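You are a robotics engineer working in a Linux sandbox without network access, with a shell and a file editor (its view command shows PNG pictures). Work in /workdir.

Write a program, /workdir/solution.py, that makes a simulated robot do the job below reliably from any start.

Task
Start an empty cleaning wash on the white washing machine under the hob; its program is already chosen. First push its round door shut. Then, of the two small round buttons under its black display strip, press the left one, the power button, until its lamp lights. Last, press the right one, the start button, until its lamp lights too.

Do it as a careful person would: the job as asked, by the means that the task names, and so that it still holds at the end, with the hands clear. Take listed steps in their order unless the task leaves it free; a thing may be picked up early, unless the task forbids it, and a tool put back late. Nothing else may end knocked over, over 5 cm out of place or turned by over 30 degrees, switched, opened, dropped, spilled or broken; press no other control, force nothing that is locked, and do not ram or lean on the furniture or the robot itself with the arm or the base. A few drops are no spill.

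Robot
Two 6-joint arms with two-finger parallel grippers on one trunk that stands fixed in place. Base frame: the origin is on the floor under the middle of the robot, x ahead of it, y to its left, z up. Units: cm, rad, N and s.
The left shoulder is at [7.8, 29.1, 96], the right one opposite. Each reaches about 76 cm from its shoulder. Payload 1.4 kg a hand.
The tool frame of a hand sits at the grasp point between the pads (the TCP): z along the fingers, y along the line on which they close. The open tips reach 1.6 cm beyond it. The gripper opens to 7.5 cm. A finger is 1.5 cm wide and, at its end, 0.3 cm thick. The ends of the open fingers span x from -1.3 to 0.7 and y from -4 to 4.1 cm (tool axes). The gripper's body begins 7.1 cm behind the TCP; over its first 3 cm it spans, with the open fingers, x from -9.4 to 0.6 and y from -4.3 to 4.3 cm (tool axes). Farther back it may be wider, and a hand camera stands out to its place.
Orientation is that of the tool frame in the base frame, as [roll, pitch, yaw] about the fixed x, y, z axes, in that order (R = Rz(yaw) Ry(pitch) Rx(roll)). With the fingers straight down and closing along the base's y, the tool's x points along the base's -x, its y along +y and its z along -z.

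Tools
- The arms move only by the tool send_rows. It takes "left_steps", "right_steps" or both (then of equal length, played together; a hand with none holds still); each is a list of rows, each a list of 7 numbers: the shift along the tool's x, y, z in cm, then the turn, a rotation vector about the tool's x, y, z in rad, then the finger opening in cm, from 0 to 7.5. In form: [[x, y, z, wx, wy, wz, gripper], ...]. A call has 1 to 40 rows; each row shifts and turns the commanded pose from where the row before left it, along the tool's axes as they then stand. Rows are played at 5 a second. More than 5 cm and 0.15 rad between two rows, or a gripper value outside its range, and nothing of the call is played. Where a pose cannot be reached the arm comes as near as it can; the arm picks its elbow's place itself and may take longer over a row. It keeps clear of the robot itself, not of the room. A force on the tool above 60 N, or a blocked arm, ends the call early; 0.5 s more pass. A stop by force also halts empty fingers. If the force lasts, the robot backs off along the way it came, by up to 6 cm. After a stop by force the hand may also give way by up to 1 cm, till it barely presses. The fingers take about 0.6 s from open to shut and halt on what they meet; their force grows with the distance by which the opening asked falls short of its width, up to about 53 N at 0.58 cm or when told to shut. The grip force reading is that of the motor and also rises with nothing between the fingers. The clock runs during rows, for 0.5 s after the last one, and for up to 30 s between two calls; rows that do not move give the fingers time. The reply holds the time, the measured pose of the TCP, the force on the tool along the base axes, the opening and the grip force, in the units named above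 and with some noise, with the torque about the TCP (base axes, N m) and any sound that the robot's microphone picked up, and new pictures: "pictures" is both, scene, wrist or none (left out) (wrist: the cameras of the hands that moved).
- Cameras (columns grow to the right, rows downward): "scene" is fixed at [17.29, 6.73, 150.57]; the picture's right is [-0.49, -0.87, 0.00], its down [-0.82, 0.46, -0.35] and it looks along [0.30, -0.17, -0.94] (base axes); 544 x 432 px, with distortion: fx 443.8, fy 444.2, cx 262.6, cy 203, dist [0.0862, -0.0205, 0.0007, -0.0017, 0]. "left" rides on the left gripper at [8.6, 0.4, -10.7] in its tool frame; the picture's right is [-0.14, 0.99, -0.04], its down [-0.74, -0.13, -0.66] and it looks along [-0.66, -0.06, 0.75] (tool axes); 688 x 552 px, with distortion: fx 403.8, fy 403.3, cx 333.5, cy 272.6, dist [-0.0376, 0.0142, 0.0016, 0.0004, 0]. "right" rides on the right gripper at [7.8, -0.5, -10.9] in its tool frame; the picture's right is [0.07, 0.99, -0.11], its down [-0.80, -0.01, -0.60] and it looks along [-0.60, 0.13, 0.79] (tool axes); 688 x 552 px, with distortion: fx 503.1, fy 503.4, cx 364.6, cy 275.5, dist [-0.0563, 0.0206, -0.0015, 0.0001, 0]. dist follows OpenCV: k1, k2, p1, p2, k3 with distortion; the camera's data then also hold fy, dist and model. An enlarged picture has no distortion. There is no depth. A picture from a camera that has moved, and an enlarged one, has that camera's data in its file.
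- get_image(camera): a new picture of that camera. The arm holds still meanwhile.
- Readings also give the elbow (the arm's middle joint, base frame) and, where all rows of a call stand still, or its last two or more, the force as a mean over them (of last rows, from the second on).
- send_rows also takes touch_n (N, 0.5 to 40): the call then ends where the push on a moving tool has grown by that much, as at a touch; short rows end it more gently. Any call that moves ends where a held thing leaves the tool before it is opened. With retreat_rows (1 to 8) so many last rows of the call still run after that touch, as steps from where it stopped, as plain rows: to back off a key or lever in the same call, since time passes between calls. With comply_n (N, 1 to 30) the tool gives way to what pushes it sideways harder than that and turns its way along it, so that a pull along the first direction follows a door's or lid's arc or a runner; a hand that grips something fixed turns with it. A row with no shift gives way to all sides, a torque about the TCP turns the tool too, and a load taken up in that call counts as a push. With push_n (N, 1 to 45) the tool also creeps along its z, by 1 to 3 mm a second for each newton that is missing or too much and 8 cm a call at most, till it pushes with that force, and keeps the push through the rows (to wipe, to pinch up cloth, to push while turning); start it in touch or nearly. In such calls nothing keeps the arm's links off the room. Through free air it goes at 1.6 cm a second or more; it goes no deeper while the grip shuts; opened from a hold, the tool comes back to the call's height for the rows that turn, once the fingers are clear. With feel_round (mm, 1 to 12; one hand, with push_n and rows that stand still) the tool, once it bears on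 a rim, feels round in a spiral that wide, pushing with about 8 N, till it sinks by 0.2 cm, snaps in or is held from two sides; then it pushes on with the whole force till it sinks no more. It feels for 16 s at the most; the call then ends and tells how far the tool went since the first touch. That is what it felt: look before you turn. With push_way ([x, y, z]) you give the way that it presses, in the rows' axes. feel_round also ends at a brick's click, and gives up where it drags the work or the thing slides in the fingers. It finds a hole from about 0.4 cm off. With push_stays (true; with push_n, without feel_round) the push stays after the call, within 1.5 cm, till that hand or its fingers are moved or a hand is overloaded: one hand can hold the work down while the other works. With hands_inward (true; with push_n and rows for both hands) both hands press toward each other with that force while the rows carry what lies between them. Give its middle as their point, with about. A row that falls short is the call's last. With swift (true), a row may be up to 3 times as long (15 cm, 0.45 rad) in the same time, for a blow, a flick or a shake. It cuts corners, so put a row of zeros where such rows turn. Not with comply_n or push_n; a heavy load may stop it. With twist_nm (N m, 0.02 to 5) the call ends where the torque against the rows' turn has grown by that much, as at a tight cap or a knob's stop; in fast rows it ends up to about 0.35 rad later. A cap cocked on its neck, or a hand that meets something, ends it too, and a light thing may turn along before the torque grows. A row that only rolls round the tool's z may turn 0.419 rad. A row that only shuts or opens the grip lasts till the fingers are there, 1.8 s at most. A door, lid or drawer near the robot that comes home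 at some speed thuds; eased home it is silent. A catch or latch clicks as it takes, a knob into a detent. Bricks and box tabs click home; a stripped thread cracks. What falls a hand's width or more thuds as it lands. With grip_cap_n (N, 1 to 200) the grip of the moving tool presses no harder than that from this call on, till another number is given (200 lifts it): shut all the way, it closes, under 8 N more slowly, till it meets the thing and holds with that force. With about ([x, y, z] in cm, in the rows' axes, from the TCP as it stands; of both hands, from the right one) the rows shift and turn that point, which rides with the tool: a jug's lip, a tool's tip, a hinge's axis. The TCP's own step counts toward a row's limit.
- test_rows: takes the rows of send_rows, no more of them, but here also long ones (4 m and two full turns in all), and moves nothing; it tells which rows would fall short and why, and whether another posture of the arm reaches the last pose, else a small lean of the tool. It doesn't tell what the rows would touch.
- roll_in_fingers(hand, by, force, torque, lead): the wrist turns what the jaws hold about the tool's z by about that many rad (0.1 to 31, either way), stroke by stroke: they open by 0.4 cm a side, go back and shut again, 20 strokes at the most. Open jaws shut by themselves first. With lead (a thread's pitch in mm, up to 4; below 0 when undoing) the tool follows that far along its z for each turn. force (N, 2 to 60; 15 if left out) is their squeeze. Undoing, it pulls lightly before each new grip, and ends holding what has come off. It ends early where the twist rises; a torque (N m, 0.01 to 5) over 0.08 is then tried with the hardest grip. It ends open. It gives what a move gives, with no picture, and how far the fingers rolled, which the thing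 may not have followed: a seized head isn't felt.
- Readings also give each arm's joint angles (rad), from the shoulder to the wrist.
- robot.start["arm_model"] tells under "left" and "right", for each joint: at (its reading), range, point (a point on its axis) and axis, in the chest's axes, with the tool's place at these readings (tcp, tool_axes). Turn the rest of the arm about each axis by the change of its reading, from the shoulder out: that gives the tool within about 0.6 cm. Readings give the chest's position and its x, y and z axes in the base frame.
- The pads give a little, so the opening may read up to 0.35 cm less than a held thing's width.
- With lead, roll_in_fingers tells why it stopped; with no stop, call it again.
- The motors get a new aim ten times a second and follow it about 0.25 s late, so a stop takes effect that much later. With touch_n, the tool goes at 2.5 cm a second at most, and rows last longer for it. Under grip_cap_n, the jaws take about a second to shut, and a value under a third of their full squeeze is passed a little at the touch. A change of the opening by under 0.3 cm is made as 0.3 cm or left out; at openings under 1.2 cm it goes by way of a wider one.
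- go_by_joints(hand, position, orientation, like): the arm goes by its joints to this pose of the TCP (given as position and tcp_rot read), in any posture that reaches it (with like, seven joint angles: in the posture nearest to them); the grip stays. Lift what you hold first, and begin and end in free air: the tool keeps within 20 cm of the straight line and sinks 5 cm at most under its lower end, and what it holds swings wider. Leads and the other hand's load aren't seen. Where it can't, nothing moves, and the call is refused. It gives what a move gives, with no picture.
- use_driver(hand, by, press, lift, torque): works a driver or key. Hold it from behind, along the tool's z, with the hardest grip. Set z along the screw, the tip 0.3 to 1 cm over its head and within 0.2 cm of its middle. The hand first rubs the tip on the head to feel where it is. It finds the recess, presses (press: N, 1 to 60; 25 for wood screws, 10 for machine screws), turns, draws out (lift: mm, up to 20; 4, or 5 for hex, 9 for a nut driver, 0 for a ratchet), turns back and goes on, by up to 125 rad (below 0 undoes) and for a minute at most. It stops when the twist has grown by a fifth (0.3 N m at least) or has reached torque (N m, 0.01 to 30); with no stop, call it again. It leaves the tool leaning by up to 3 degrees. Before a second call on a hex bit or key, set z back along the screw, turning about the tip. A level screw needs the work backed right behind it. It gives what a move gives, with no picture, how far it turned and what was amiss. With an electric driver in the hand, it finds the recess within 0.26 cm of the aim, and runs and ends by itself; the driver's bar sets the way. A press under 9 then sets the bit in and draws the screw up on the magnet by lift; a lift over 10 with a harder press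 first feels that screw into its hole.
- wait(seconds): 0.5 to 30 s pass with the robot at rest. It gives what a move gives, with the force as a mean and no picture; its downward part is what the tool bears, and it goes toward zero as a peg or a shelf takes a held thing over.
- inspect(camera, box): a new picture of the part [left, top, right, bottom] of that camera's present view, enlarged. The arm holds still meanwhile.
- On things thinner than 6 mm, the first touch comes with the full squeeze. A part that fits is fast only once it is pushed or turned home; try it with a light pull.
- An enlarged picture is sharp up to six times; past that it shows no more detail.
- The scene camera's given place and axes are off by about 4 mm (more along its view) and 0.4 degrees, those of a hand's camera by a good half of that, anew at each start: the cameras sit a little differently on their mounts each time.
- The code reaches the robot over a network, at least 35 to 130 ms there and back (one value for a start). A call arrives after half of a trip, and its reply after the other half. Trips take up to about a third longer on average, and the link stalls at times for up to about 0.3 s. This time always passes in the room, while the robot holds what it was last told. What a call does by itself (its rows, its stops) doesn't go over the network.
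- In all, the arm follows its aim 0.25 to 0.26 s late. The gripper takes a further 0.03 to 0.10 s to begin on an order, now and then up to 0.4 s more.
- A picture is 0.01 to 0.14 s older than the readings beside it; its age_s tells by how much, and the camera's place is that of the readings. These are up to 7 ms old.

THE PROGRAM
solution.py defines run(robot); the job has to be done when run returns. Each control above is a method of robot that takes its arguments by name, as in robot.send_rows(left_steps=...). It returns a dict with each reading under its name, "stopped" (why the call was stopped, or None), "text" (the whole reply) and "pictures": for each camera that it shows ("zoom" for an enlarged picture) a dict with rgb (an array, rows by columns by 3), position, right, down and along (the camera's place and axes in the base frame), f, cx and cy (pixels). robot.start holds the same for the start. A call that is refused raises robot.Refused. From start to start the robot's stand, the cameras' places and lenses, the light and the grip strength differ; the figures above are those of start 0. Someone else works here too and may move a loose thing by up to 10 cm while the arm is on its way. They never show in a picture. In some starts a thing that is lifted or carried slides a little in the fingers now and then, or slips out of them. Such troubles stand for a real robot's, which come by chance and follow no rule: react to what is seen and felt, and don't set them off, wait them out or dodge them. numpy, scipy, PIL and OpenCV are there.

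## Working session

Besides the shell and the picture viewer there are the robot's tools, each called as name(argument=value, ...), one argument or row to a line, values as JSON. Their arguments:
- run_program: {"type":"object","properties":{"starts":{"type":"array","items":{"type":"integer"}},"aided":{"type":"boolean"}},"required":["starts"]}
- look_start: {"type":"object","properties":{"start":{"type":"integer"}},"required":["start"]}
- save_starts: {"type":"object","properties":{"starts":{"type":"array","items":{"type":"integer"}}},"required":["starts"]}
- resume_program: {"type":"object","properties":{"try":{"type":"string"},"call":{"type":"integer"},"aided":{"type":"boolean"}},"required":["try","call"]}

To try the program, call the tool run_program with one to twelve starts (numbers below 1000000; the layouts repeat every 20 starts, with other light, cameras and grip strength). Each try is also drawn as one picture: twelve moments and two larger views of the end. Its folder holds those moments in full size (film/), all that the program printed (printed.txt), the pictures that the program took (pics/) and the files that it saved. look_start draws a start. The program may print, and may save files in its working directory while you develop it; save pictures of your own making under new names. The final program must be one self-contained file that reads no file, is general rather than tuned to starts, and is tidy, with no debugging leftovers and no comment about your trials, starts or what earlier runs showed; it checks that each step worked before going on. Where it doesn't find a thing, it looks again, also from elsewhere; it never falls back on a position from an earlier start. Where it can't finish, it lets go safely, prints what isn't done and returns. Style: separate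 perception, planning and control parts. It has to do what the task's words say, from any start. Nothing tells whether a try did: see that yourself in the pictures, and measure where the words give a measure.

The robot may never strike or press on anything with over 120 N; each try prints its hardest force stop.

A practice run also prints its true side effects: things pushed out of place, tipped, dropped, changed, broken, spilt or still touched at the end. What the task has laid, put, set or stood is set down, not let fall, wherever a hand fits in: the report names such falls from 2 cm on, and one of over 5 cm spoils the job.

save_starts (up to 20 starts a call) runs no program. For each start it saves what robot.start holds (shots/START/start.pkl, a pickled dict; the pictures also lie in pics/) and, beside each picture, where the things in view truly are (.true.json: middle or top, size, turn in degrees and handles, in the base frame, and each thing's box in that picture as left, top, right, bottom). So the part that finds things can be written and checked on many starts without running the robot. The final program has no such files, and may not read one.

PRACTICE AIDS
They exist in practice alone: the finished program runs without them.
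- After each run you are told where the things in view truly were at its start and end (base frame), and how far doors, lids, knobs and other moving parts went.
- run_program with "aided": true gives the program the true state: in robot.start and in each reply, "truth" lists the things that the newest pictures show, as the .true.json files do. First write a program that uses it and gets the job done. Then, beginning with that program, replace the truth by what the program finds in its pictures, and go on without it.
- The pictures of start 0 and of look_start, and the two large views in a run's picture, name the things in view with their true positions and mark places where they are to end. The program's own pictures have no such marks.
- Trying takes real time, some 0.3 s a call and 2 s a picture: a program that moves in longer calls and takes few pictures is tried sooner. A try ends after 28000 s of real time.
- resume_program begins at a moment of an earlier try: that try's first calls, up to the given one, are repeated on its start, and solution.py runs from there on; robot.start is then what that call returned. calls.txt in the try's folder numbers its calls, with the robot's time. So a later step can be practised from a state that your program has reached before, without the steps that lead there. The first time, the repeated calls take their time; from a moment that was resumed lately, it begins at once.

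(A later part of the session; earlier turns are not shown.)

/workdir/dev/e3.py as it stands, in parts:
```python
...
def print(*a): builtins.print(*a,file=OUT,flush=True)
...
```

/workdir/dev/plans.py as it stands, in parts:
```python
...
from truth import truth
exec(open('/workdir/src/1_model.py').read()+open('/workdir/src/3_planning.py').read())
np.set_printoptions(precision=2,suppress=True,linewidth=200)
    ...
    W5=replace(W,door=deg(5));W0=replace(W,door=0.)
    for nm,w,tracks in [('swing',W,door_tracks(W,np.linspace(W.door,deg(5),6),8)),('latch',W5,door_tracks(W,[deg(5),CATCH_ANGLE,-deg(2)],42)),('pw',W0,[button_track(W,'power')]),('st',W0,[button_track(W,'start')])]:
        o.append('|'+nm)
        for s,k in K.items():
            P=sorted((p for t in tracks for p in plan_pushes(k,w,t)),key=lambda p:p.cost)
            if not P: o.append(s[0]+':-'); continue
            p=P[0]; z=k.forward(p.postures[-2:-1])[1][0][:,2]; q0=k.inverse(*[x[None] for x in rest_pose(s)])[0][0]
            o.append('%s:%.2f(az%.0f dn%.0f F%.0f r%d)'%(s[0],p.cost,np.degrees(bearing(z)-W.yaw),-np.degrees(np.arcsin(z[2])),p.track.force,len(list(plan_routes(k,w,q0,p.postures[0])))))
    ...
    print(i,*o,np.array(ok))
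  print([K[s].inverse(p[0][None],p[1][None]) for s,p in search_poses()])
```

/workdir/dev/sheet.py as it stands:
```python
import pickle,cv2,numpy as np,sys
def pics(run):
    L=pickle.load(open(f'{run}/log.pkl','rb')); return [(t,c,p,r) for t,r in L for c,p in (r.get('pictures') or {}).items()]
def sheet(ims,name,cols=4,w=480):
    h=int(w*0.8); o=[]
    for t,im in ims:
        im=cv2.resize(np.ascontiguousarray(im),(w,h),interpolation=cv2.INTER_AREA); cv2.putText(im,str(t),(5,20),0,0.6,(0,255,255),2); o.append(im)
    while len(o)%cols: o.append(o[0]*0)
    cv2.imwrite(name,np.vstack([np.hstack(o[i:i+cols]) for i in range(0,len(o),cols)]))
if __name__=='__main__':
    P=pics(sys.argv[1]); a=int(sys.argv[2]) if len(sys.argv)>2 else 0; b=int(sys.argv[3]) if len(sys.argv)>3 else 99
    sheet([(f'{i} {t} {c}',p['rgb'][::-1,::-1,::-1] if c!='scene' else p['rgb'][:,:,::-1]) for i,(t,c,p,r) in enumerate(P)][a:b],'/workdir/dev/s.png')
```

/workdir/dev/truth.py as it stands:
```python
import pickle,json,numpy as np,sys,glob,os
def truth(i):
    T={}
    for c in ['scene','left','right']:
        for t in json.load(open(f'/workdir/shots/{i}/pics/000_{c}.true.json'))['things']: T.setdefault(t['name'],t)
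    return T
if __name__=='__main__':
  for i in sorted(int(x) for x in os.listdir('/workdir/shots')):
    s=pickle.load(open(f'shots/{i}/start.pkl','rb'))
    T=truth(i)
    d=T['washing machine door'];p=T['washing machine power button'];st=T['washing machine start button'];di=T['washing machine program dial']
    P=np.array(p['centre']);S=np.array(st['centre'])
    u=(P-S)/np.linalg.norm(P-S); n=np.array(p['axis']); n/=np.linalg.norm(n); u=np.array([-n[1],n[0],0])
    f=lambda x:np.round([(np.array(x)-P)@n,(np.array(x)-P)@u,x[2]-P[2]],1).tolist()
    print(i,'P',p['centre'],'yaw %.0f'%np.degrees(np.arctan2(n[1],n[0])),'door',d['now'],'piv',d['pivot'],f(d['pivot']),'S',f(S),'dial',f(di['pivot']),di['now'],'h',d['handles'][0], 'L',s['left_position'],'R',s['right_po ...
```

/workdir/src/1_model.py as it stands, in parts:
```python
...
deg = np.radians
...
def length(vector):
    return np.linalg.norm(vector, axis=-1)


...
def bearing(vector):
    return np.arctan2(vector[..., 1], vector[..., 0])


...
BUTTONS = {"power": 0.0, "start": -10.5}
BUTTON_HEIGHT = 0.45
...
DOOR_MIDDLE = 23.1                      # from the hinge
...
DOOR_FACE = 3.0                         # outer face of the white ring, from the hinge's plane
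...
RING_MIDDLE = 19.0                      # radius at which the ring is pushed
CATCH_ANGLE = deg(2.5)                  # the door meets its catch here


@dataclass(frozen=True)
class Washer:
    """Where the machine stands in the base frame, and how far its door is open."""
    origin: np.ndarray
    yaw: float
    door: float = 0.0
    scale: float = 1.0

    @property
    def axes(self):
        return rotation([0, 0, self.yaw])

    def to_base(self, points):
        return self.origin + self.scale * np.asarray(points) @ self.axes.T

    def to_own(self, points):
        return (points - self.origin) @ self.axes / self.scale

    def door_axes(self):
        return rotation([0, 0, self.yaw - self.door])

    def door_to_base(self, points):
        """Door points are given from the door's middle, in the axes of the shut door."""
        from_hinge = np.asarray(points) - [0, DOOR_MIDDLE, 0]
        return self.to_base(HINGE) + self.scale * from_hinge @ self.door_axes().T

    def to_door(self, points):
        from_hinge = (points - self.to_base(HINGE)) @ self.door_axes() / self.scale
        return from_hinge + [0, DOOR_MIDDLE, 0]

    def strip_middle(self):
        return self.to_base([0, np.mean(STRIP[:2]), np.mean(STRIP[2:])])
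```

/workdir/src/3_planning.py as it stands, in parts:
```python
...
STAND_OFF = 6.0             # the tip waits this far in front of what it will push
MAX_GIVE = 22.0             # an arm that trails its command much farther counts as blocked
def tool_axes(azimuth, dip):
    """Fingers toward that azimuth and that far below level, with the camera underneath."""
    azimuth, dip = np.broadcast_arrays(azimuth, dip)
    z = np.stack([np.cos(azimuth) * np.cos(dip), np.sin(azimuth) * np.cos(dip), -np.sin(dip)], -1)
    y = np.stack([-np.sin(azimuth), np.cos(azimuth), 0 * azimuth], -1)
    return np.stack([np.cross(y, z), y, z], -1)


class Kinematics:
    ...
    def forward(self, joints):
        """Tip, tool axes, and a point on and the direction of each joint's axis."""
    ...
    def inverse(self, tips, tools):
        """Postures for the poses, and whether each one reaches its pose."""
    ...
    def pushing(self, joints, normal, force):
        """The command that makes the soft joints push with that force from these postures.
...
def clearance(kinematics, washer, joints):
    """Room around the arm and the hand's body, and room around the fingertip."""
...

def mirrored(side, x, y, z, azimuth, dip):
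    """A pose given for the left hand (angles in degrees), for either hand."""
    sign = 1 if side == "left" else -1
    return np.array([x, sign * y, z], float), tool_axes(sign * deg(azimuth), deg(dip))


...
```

View /workdir/dev/s.png

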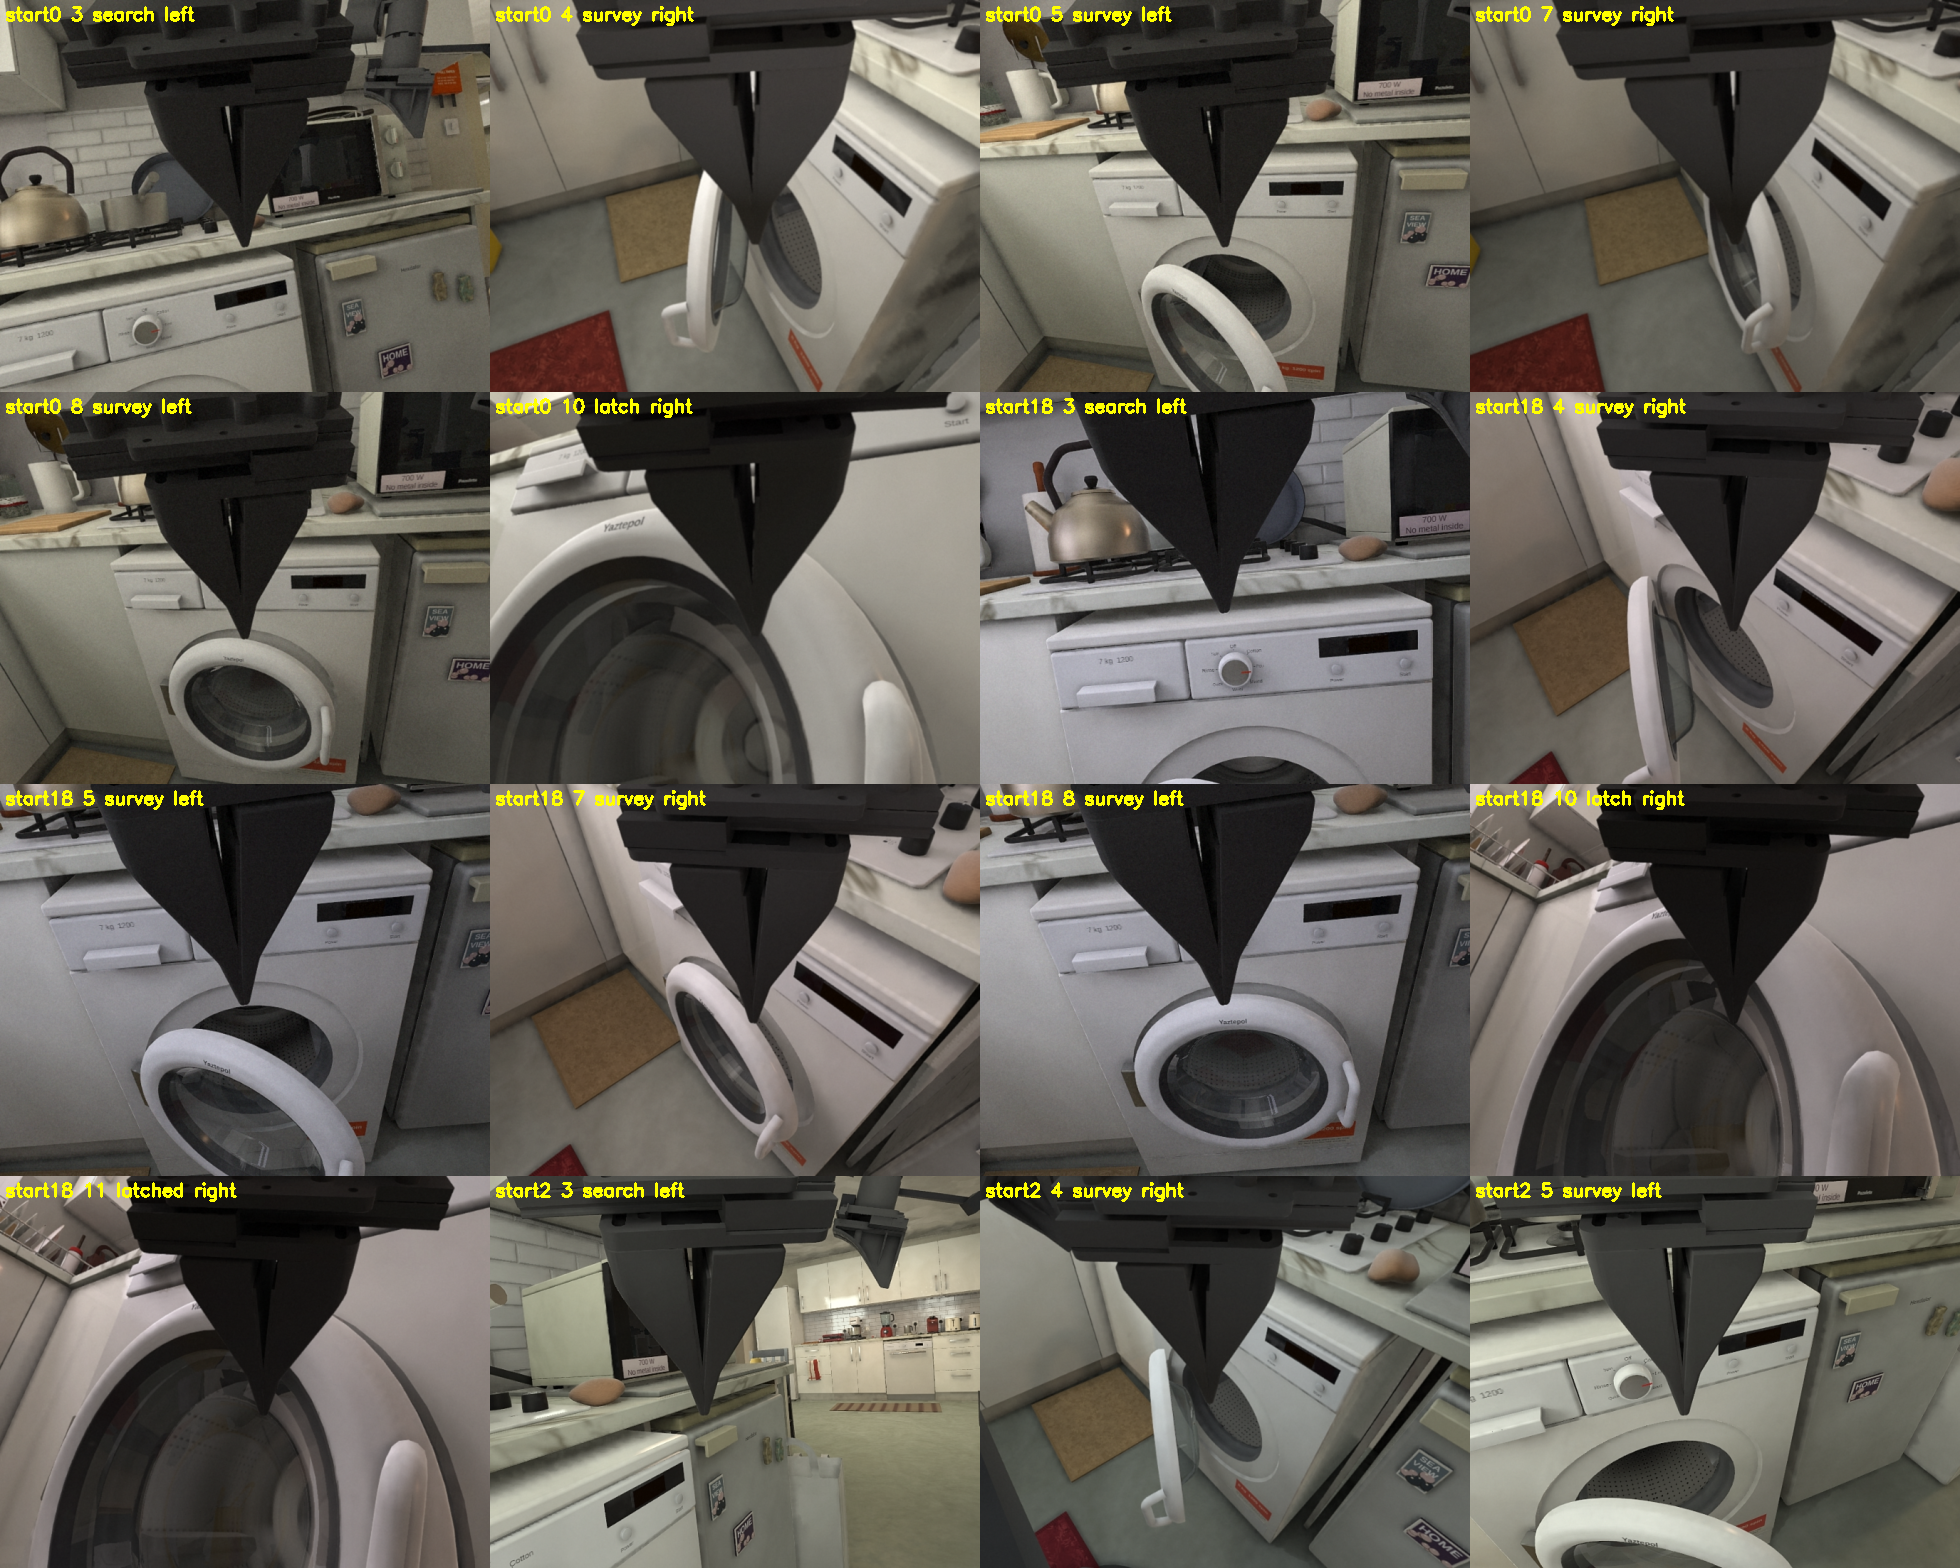

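```bash
cd /workdir && python3 - <<'E'
s=open('src/3_planning.py').read()
a=s.index('@dataclass\nclass Track'); b=s.index('def mirrored')
new='''@dataclass
class Track:
    """Places on a surface that the tip is to push in turn, and the force needed at the last."""
    points: np.ndarray
    normals: np.ndarray
    washers: list                   # the machine as it will be at each point
    force: float
    tilts: tuple = (0.0,)           # how much steeper the hand may begin than it ends


@dataclass
class Push:
    """How one arm follows a track: first posture in front of it, last the hardest command."""
    side: str
    track: Track
    postures: np.ndarray
    cost: float


def door_tracks(washer, angles, handle_force, tilts=(0.0,)):
    """Tracks of spots on the door's white ring, between its handle and its top."""
    washers = [replace(washer, door=angle) for angle in angles]
    normals = np.array([each.door_axes()[:, 0] for each in washers])
    tracks = []
    for above_handle in deg([32, 40, 50, 60, 72, 85]):
        spot = [-DOOR_FACE, -RING_MIDDLE * np.cos(above_handle), RING_MIDDLE * np.sin(above_handle)]
        leverage = (DOOR_MIDDLE + RING_MIDDLE) / (DOOR_MIDDLE - spot[1])
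        points = np.array([each.door_to_base(spot) for each in washers])
        tracks.append(Track(points, normals, washers, handle_force * leverage, tilts))
    return tracks


def swing_tracks(washer):
    """The light push that brings the door to just before its catch."""
    return door_tracks(washer, np.linspace(washer.door, AJAR_ANGLE, 6), 8.0, deg([0, 20, 40]))


def latch_tracks(washer, handle_force):
    """The hard push through the catch, with a reserve of reach."""
    return door_tracks(washer, [max(washer.door, CATCH_ANGLE), CATCH_ANGLE, -deg(2)], handle_force)


def button_tracks(washer, name):
    """From the button's face to a little behind the panel, as a reserve of reach."""
    points = washer.to_base([[depth, BUTTONS[name], 0] for depth in (-BUTTON_HEIGHT, 0.7)])
    return [Track(points, np.tile(washer.axes[:, 0], (2, 1)), [washer] * 2, 20.0)]


def plan_pushes(kinematics, track):
    """All the slants of the hand with which this arm can follow the track and push."""
    points = np.vstack([track.points[0] - STAND_OFF * track.normals[0], track.points])
    normals = np.vstack([track.normals[0], track.normals])
    slants = np.array(list(product(np.linspace(0, 0.6, 7), deg(np.arange(5, 41, 5)), track.tilts)))
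    ease, dip, tilt = slants.T[..., None]
    facing, outward = bearing(normals), bearing(points - kinematics.shoulder)
    still_to_go = np.r_[1, np.linspace(1, 0, len(track.points))]
    tools = tool_axes(facing + ease * (outward - facing), dip + tilt * still_to_go)
    joints, reached = kinematics.inverse(np.tile(points, (len(slants), 1)), tools.reshape(-1, 3, 3))

    def worst(values):
        return values.reshape(len(slants), -1).min(1)

    postures = joints.reshape(len(slants), -1, 7)
    hardest = kinematics.pushing(postures[:, -1], normals[-1], track.force)
    room = np.min([clearance(kinematics, washer, postures[:, i])[0]
                   for i, washer in enumerate(track.washers[:1] + track.washers)], 0)
    slack = np.minimum(worst(kinematics.slack(joints)), kinematics.slack(hardest))
    off_normal = np.arccos(np.sum(tools[..., 2] * normals, -1)).mean(1)
    give = length(kinematics.forward(hardest)[0] - points[-1])
    wrist_bend = length((hardest - postures[:, -1])[:, 4:])
    cost = (2 * wrist_bend + give / 25 + off_normal + track.force / 50
            + 5 * np.maximum(0.2 - slack, 0) + 0.3 * np.maximum(3 - room, 0))
    usable = worst(reached) & (slack > 0.03) & (room > 1.2) & (give < MAX_GIVE)
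    return [Push(kinematics.side, track, np.vstack([postures[i], hardest[i]]), cost[i])
            for i in np.flatnonzero(usable)]


'''
open('src/3_planning.py','w').write(s[:a]+new+s[b:])
s=open('src/1_model.py').read()
s=s.replace("CATCH_ANGLE = deg(2.5) ","AJAR_ANGLE = deg(5.0)\nCATCH_ANGLE = deg(2.5) ")
open('src/1_model.py','w').write(s)
s=open('dev/plans.py').read()
a=s.index("    for nm,w,tracks"); b=s.index("        o.append('|'")
s=s[:a]+"    for nm,w,tracks in [('swing',W,swing_tracks(W)),('latch',W5,latch_tracks(W5,42)),('l30',W5,latch_tracks(W5,30)),('pw',W0,button_tracks(W0,'power')),('st',W0,button_tracks(W0,'start'))]:\n"+s[b:]
s=s.replace('plan_pushes(k,w,t)','plan_pushes(k,t)').replace('p.postures[-2:-1]','p.postures[1:2]')
s=s[:s.index("  print([K[s]")]
open('dev/plans.py','w').write(s)
E
time python3 dev/plans.py
```

```text
0 |swing l:0.52(az-25 dn5 F12 r3) r:2.30(az37 dn30 F9 r3) |latch l:2.97(az-0 dn10 F54 r3) r:2.82(az16 dn20 F45 r3) |l30 l:2.11(az0 dn10 F44 r3) r:2.16(az16 dn20 F32 r3) |pw l:0.63(az0 dn5 F20 r3) r:1.06(az11 dn5 F20 r3) |st l:0.63(az0 dn5 F20 r3) r:0.93(az5 dn10 F20 r3) [1 1 1 1 1 1]
1 |swing l:0.62(az-25 dn5 F14 r3) r:1.61(az38 dn35 F9 r3) |latch l:3.18(az-5 dn5 F71 r3) r:2.46(az16 dn10 F47 r3) |l30 l:2.28(az-5 dn20 F34 r3) r:1.88(az16 dn10 F34 r3) |pw l:0.64(az0 dn5 F20 r3) r:1.01(az11 dn5 F20 r3) |st l:0.65(az0 dn5 F20 r3) r:0.93(az5 dn10 F20 r3) [1 1 1 1 1 1]
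2 |swing l:1.37(az-30 dn60 F9 r3) r:0.94(az-5 dn30 F9 r1) |latch l:2.75(az-5 dn20 F45 r3) r:2.38(az-1 dn15 F47 r3) |l30 l:2.11(az-5 dn20 F32 r3) r:1.78(az-1 dn15 F34 r3) |pw l:0.87(az0 dn10 F20 r3) r:0.71(az0 dn5 F20 r3) |st l:0.75(az-0 dn5 F20 r3) r:1.08(az-0 dn15 F20 r3) [1 1 1 1 1 1]
3 |swing l:0.88(az-30 dn15 F14 r3) r:1.51(az30 dn40 F9 r3) |latch l:- r:2.83(az17 dn10 F45 r3) |l30 l:2.71(az-5 dn25 F32 r3) r:2.04(az17 dn15 F32 r3) |pw l:0.88(az0 dn10 F20 r3) r:1.22(az12 dn15 F20 r3) |st l:0.88(az0 dn10 F20 r3) r:1.10(az11 dn15 F20 r3) [1 1 1 1 1 1]
4 |swing l:0.81(az-30 dn10 F14 r3) r:1.47(az28 dn40 F9 r3) |latch l:- r:2.43(az16 dn10 F45 r3) |l30 l:2.54(az-5 dn25 F32 r3) r:1.88(az16 dn15 F32 r3) |pw l:0.88(az0 dn10 F20 r3) r:1.00(az12 dn5 F20 r3) |st l:0.66(az0 dn5 F20 r3) r:1.01(az5 dn15 F20 r3) [1 1 1 1 1 1]
5 |swing l:0.83(az-30 dn10 F14 r3) r:1.47(az18 dn55 F9 r3) |latch l:- r:2.61(az17 dn15 F45 r3) |l30 l:2.54(az-5 dn25 F32 r3) r:1.92(az17 dn15 F32 r3) |pw l:0.88(az-0 dn10 F20 r3) r:1.16(az12 dn10 F20 r3) |st l:0.76(az-0 dn5 F20 r3) r:1.08(az10 dn15 F20 r3) [1 1 1 1 1 1]
6 |swing l:0.59(az-25 dn5 F12 r3) r:1.64(az39 dn35 F9 r3) |latch l:2.98(az0 dn10 F54 r3) r:2.54(az17 dn15 F45 r3) |l30 l:2.16(az-2 dn10 F44 r3) r:1.95(az17 dn15 F32 r3) |pw l:0.63(az-0 dn5 F20 r3) r:1.07(az12 dn5 F20 r3) |st l:0.63(az-0 dn5 F20 r3) r:0.99(az11 dn10 F20 r3) [1 1 1 1 1 1]
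7 |swing l:0.72(az-25 dn10 F14 r3) r:1.55(az31 dn35 F9 r3) |latch l:- r:2.97(az26 dn15 F45 r3) |l30 l:2.51(az-5 dn20 F39 r3) r:2.13(az18 dn20 F32 r3) |pw l:0.88(az-0 dn10 F20 r3) r:1.26(az13 dn15 F20 r3) |st l:0.87(az0 dn10 F20 r3) r:1.22(az17 dn15 F20 r3) [1 1 1 1 1 1]
8 |swing l:0.53(az-30 dn5 F14 r3) r:1.24(az15 dn35 F9 r3) |latch l:2.68(az-5 dn5 F61 r3) r:2.40(az8 dn15 F45 r3) |l30 l:2.02(az-4 dn10 F44 r3) r:1.78(az2 dn20 F32 r3) |pw l:0.62(az-0 dn5 F20 r3) r:1.03(az11 dn10 F20 r3) |st l:0.64(az-0 dn5 F20 r3) r:0.99(az5 dn15 F20 r3) [1 1 1 1 1 1]
9 |swing l:0.47(az-30 dn5 F12 r3) r:1.30(az15 dn40 F9 r3) |latch l:2.94(az-1 dn10 F61 r3) r:2.35(az15 dn10 F45 r3) |l30 l:2.07(az-1 dn10 F44 r3) r:1.80(az15 dn10 F34 r3) |pw l:0.61(az0 dn5 F20 r3) r:0.97(az11 dn5 F20 r3) |st l:0.63(az0 dn5 F20 r3) r:0.96(az5 dn10 F20 r3) [1 1 1 1 1 1]
10 |swing l:0.56(az-25 dn5 F14 r3) r:1.49(az29 dn40 F9 r3) |latch l:2.71(az-5 dn5 F71 r3) r:2.60(az17 dn15 F45 r3) |l30 l:2.06(az-5 dn5 F51 r3) r:1.90(az17 dn15 F32 r3) |pw l:0.62(az0 dn5 F20 r3) r:1.12(az12 dn10 F20 r3) |st l:0.63(az0 dn5 F20 r3) r:1.09(az10 dn15 F20 r3) [1 1 1 1 1 1]
11 |swing l:0.49(az-25 dn5 F12 r3) r:1.41(az18 dn55 F9 r3) |latch l:2.44(az-3 dn5 F61 r3) r:2.76(az17 dn15 F45 r3) |l30 l:1.87(az-3 dn5 F44 r3) r:2.02(az17 dn15 F32 r3) |pw l:0.62(az-0 dn5 F20 r3) r:1.20(az12 dn15 F20 r3) |st l:0.63(az-0 dn5 F20 r3) r:1.08(az10 dn15 F20 r3) [1 1 1 1 1 1]
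12 |swing l:0.71(az-30 dn10 F14 r3) r:1.41(az16 dn55 F9 r3) |latch l:- r:2.39(az16 dn10 F45 r3) |l30 l:2.43(az-5 dn20 F34 r3) r:1.86(az16 dn10 F32 r3) |pw l:0.76(az0 dn5 F20 r3) r:0.97(az11 dn5 F20 r3) |st l:0.65(az0 dn5 F20 r3) r:0.98(az5 dn10 F20 r3) [1 1 1 1 1 1]
13 |swing l:0.89(az-25 dn15 F14 r3) r:1.76(az43 dn40 F9 r3) |latch l:- r:3.05(az26 dn15 F45 r3) |l30 l:2.89(az-5 dn25 F32 r3) r:2.17(az19 dn15 F32 r3) |pw l:1.13(az-0 dn15 F20 r3) r:1.23(az20 dn5 F20 r3) |st l:0.99(az-0 dn10 F20 r3) r:1.22(az12 dn15 F20 r3) [1 1 1 1 1 1]
14 |swing l:0.72(az-25 dn10 F14 r3) r:1.45(az20 dn55 F9 r3) |latch l:- r:3.37(az27 dn20 F45 r3) |l30 l:2.51(az-5 dn20 F39 r3) r:2.34(az27 dn20 F32 r3) |pw l:0.87(az-0 dn10 F20 r3) r:1.34(az19 dn15 F20 r3) |st l:0.80(az-1 dn5 F20 r3) r:1.25(az11 dn20 F20 r3) [1 1 1 1 1 1]
15 |swing l:0.72(az-25 dn10 F14 r3) r:1.43(az19 dn55 F9 r3) |latch l:- r:3.08(az18 dn10 F45 r3) |l30 l:2.56(az-5 dn25 F32 r3) r:2.19(az18 dn20 F32 r3) |pw l:0.88(az-0 dn10 F20 r3) r:1.24(az19 dn10 F20 r3) |st l:0.82(az-1 dn5 F20 r3) r:1.23(az11 dn20 F20 r3) [1 1 1 1 1 1]
16 |swing l:0.68(az-30 dn5 F14 r3) r:1.40(az15 dn50 F9 r3) |latch l:- r:2.35(az15 dn10 F45 r3) |l30 l:2.27(az-5 dn20 F34 r3) r:1.82(az15 dn10 F32 r3) |pw l:0.63(az0 dn5 F20 r3) r:0.97(az11 dn5 F20 r3) |st l:0.65(az0 dn5 F20 r3) r:0.97(az5 dn10 F20 r3) [1 1 1 1 1 1]
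17 |swing l:0.75(az-30 dn25 F14 r3) r:1.80(az41 dn40 F10 r3) |latch l:- r:2.92(az26 dn15 F45 r3) |l30 l:2.58(az-5 dn20 F39 r3) r:2.08(az18 dn15 F32 r3) |pw l:0.89(az0 dn10 F20 r3) r:1.23(az19 dn5 F20 r3) |st l:0.89(az0 dn10 F20 r3) r:1.15(az12 dn15 F20 r3) [1 1 1 1 1 1]
18 |swing l:0.72(az-25 dn10 F14 r3) r:1.38(az20 dn35 F10 r3) |latch l:- r:3.39(az27 dn20 F45 r3) |l30 l:2.52(az-4 dn20 F32 r3) r:2.36(az27 dn25 F32 r3) |pw l:0.88(az0 dn10 F20 r3) r:1.31(az19 dn15 F20 r3) |st l:0.95(az-7 dn10 F20 r3) r:1.22(az11 dn20 F20 r3) [1 1 1 1 1 1]
19 |swing l:0.72(az-25 dn10 F14 r3) r:1.43(az19 dn55 F9 r3) |latch l:- r:3.03(az18 dn10 F45 r3) |l30 l:2.55(az-5 dn25 F32 r3) r:2.14(az18 dn20 F32 r3) |pw l:0.88(az-0 dn10 F20 r3) r:1.22(az19 dn10 F20 r3) |st l:0.75(az0 dn5 F20 r3) r:1.22(az5 dn20 F20 r3) [1 1 1 1 1 1]
real	0m49.838s
user	0m49.448s
sys	0m0.325s
```

```bash
cd /workdir && python3 - <<'E'
import sys; sys.path.insert(0,'dev')
from sheet import *
exec(open('/workdir/src/1_model.py').read()+open('/workdir/src/3_planning.py').read())
# gripper silhouette in the tool's x=0 plane, from several cameras
ims=[]
for r,idx in (('009_start0',(4,5,17)),('009_start18',(4,5,17)),('009_start2',(4,5))):
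    L=pickle.load(open(f'runs/{r}/log.pkl','rb')); k=0
    for t,x in L:
        if 'left_position' in x: last=x
        for c,p in x.get('pictures',{}).items():
            if k in idx:
                R=Rotation.from_euler('xyz',last[c+'_tcp_rot']).as_matrix(); o=np.array(last[c+'_position'])
                y,z=np.meshgrid(np.linspace(6,-6,480),np.linspace(-9,3,480)); P=np.stack([0*y,y,z],-1)@R.T+o
                A=np.c_[p['right'],p['down'],p['along']]; K=np.array([[p['f'],0,p['cx']],[0,p['fy'],p['cy']],[0,0,1]])
                im=cv2.undistort(p['rgb'],K,np.array(p['dist'])); q=(P-p['position'])@A@K.T; q=(q[...,:2]/q[...,2:]).astype(np.float32)
                w=cv2.remap(im,q[...,0],q[...,1],1)[:,:,::-1].copy()
                for g in range(0,480,40): w[g,::3]=(0,255,0); w[::3,g]=(0,255,0)
                ims.append(w); print(r,c,((p['position']-o)@R).round(2),p['f'])
            k+=1
cv2.imwrite('dev/s.png',np.vstack([np.hstack(ims[:4]),np.hstack(ims[4:])]))
E
```

```text
009_start0 right [  7.98  -0.33 -10.89] 503.1
009_start0 left [  8.73   0.39 -10.67] 403.8
009_start0 left [  8.75   0.4  -10.67] 403.8
009_start18 right [  8.59  -0.87 -10.8 ] 450.2
009_start18 left [  7.98   0.38 -10.62] 510.0
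009_start18 left [  8.     0.44 -10.62] 510.0
009_start2 right [  8.21  -0.94 -11.14] 407.9
009_start2 left [  8.85   0.75 -10.99] 462.4
```

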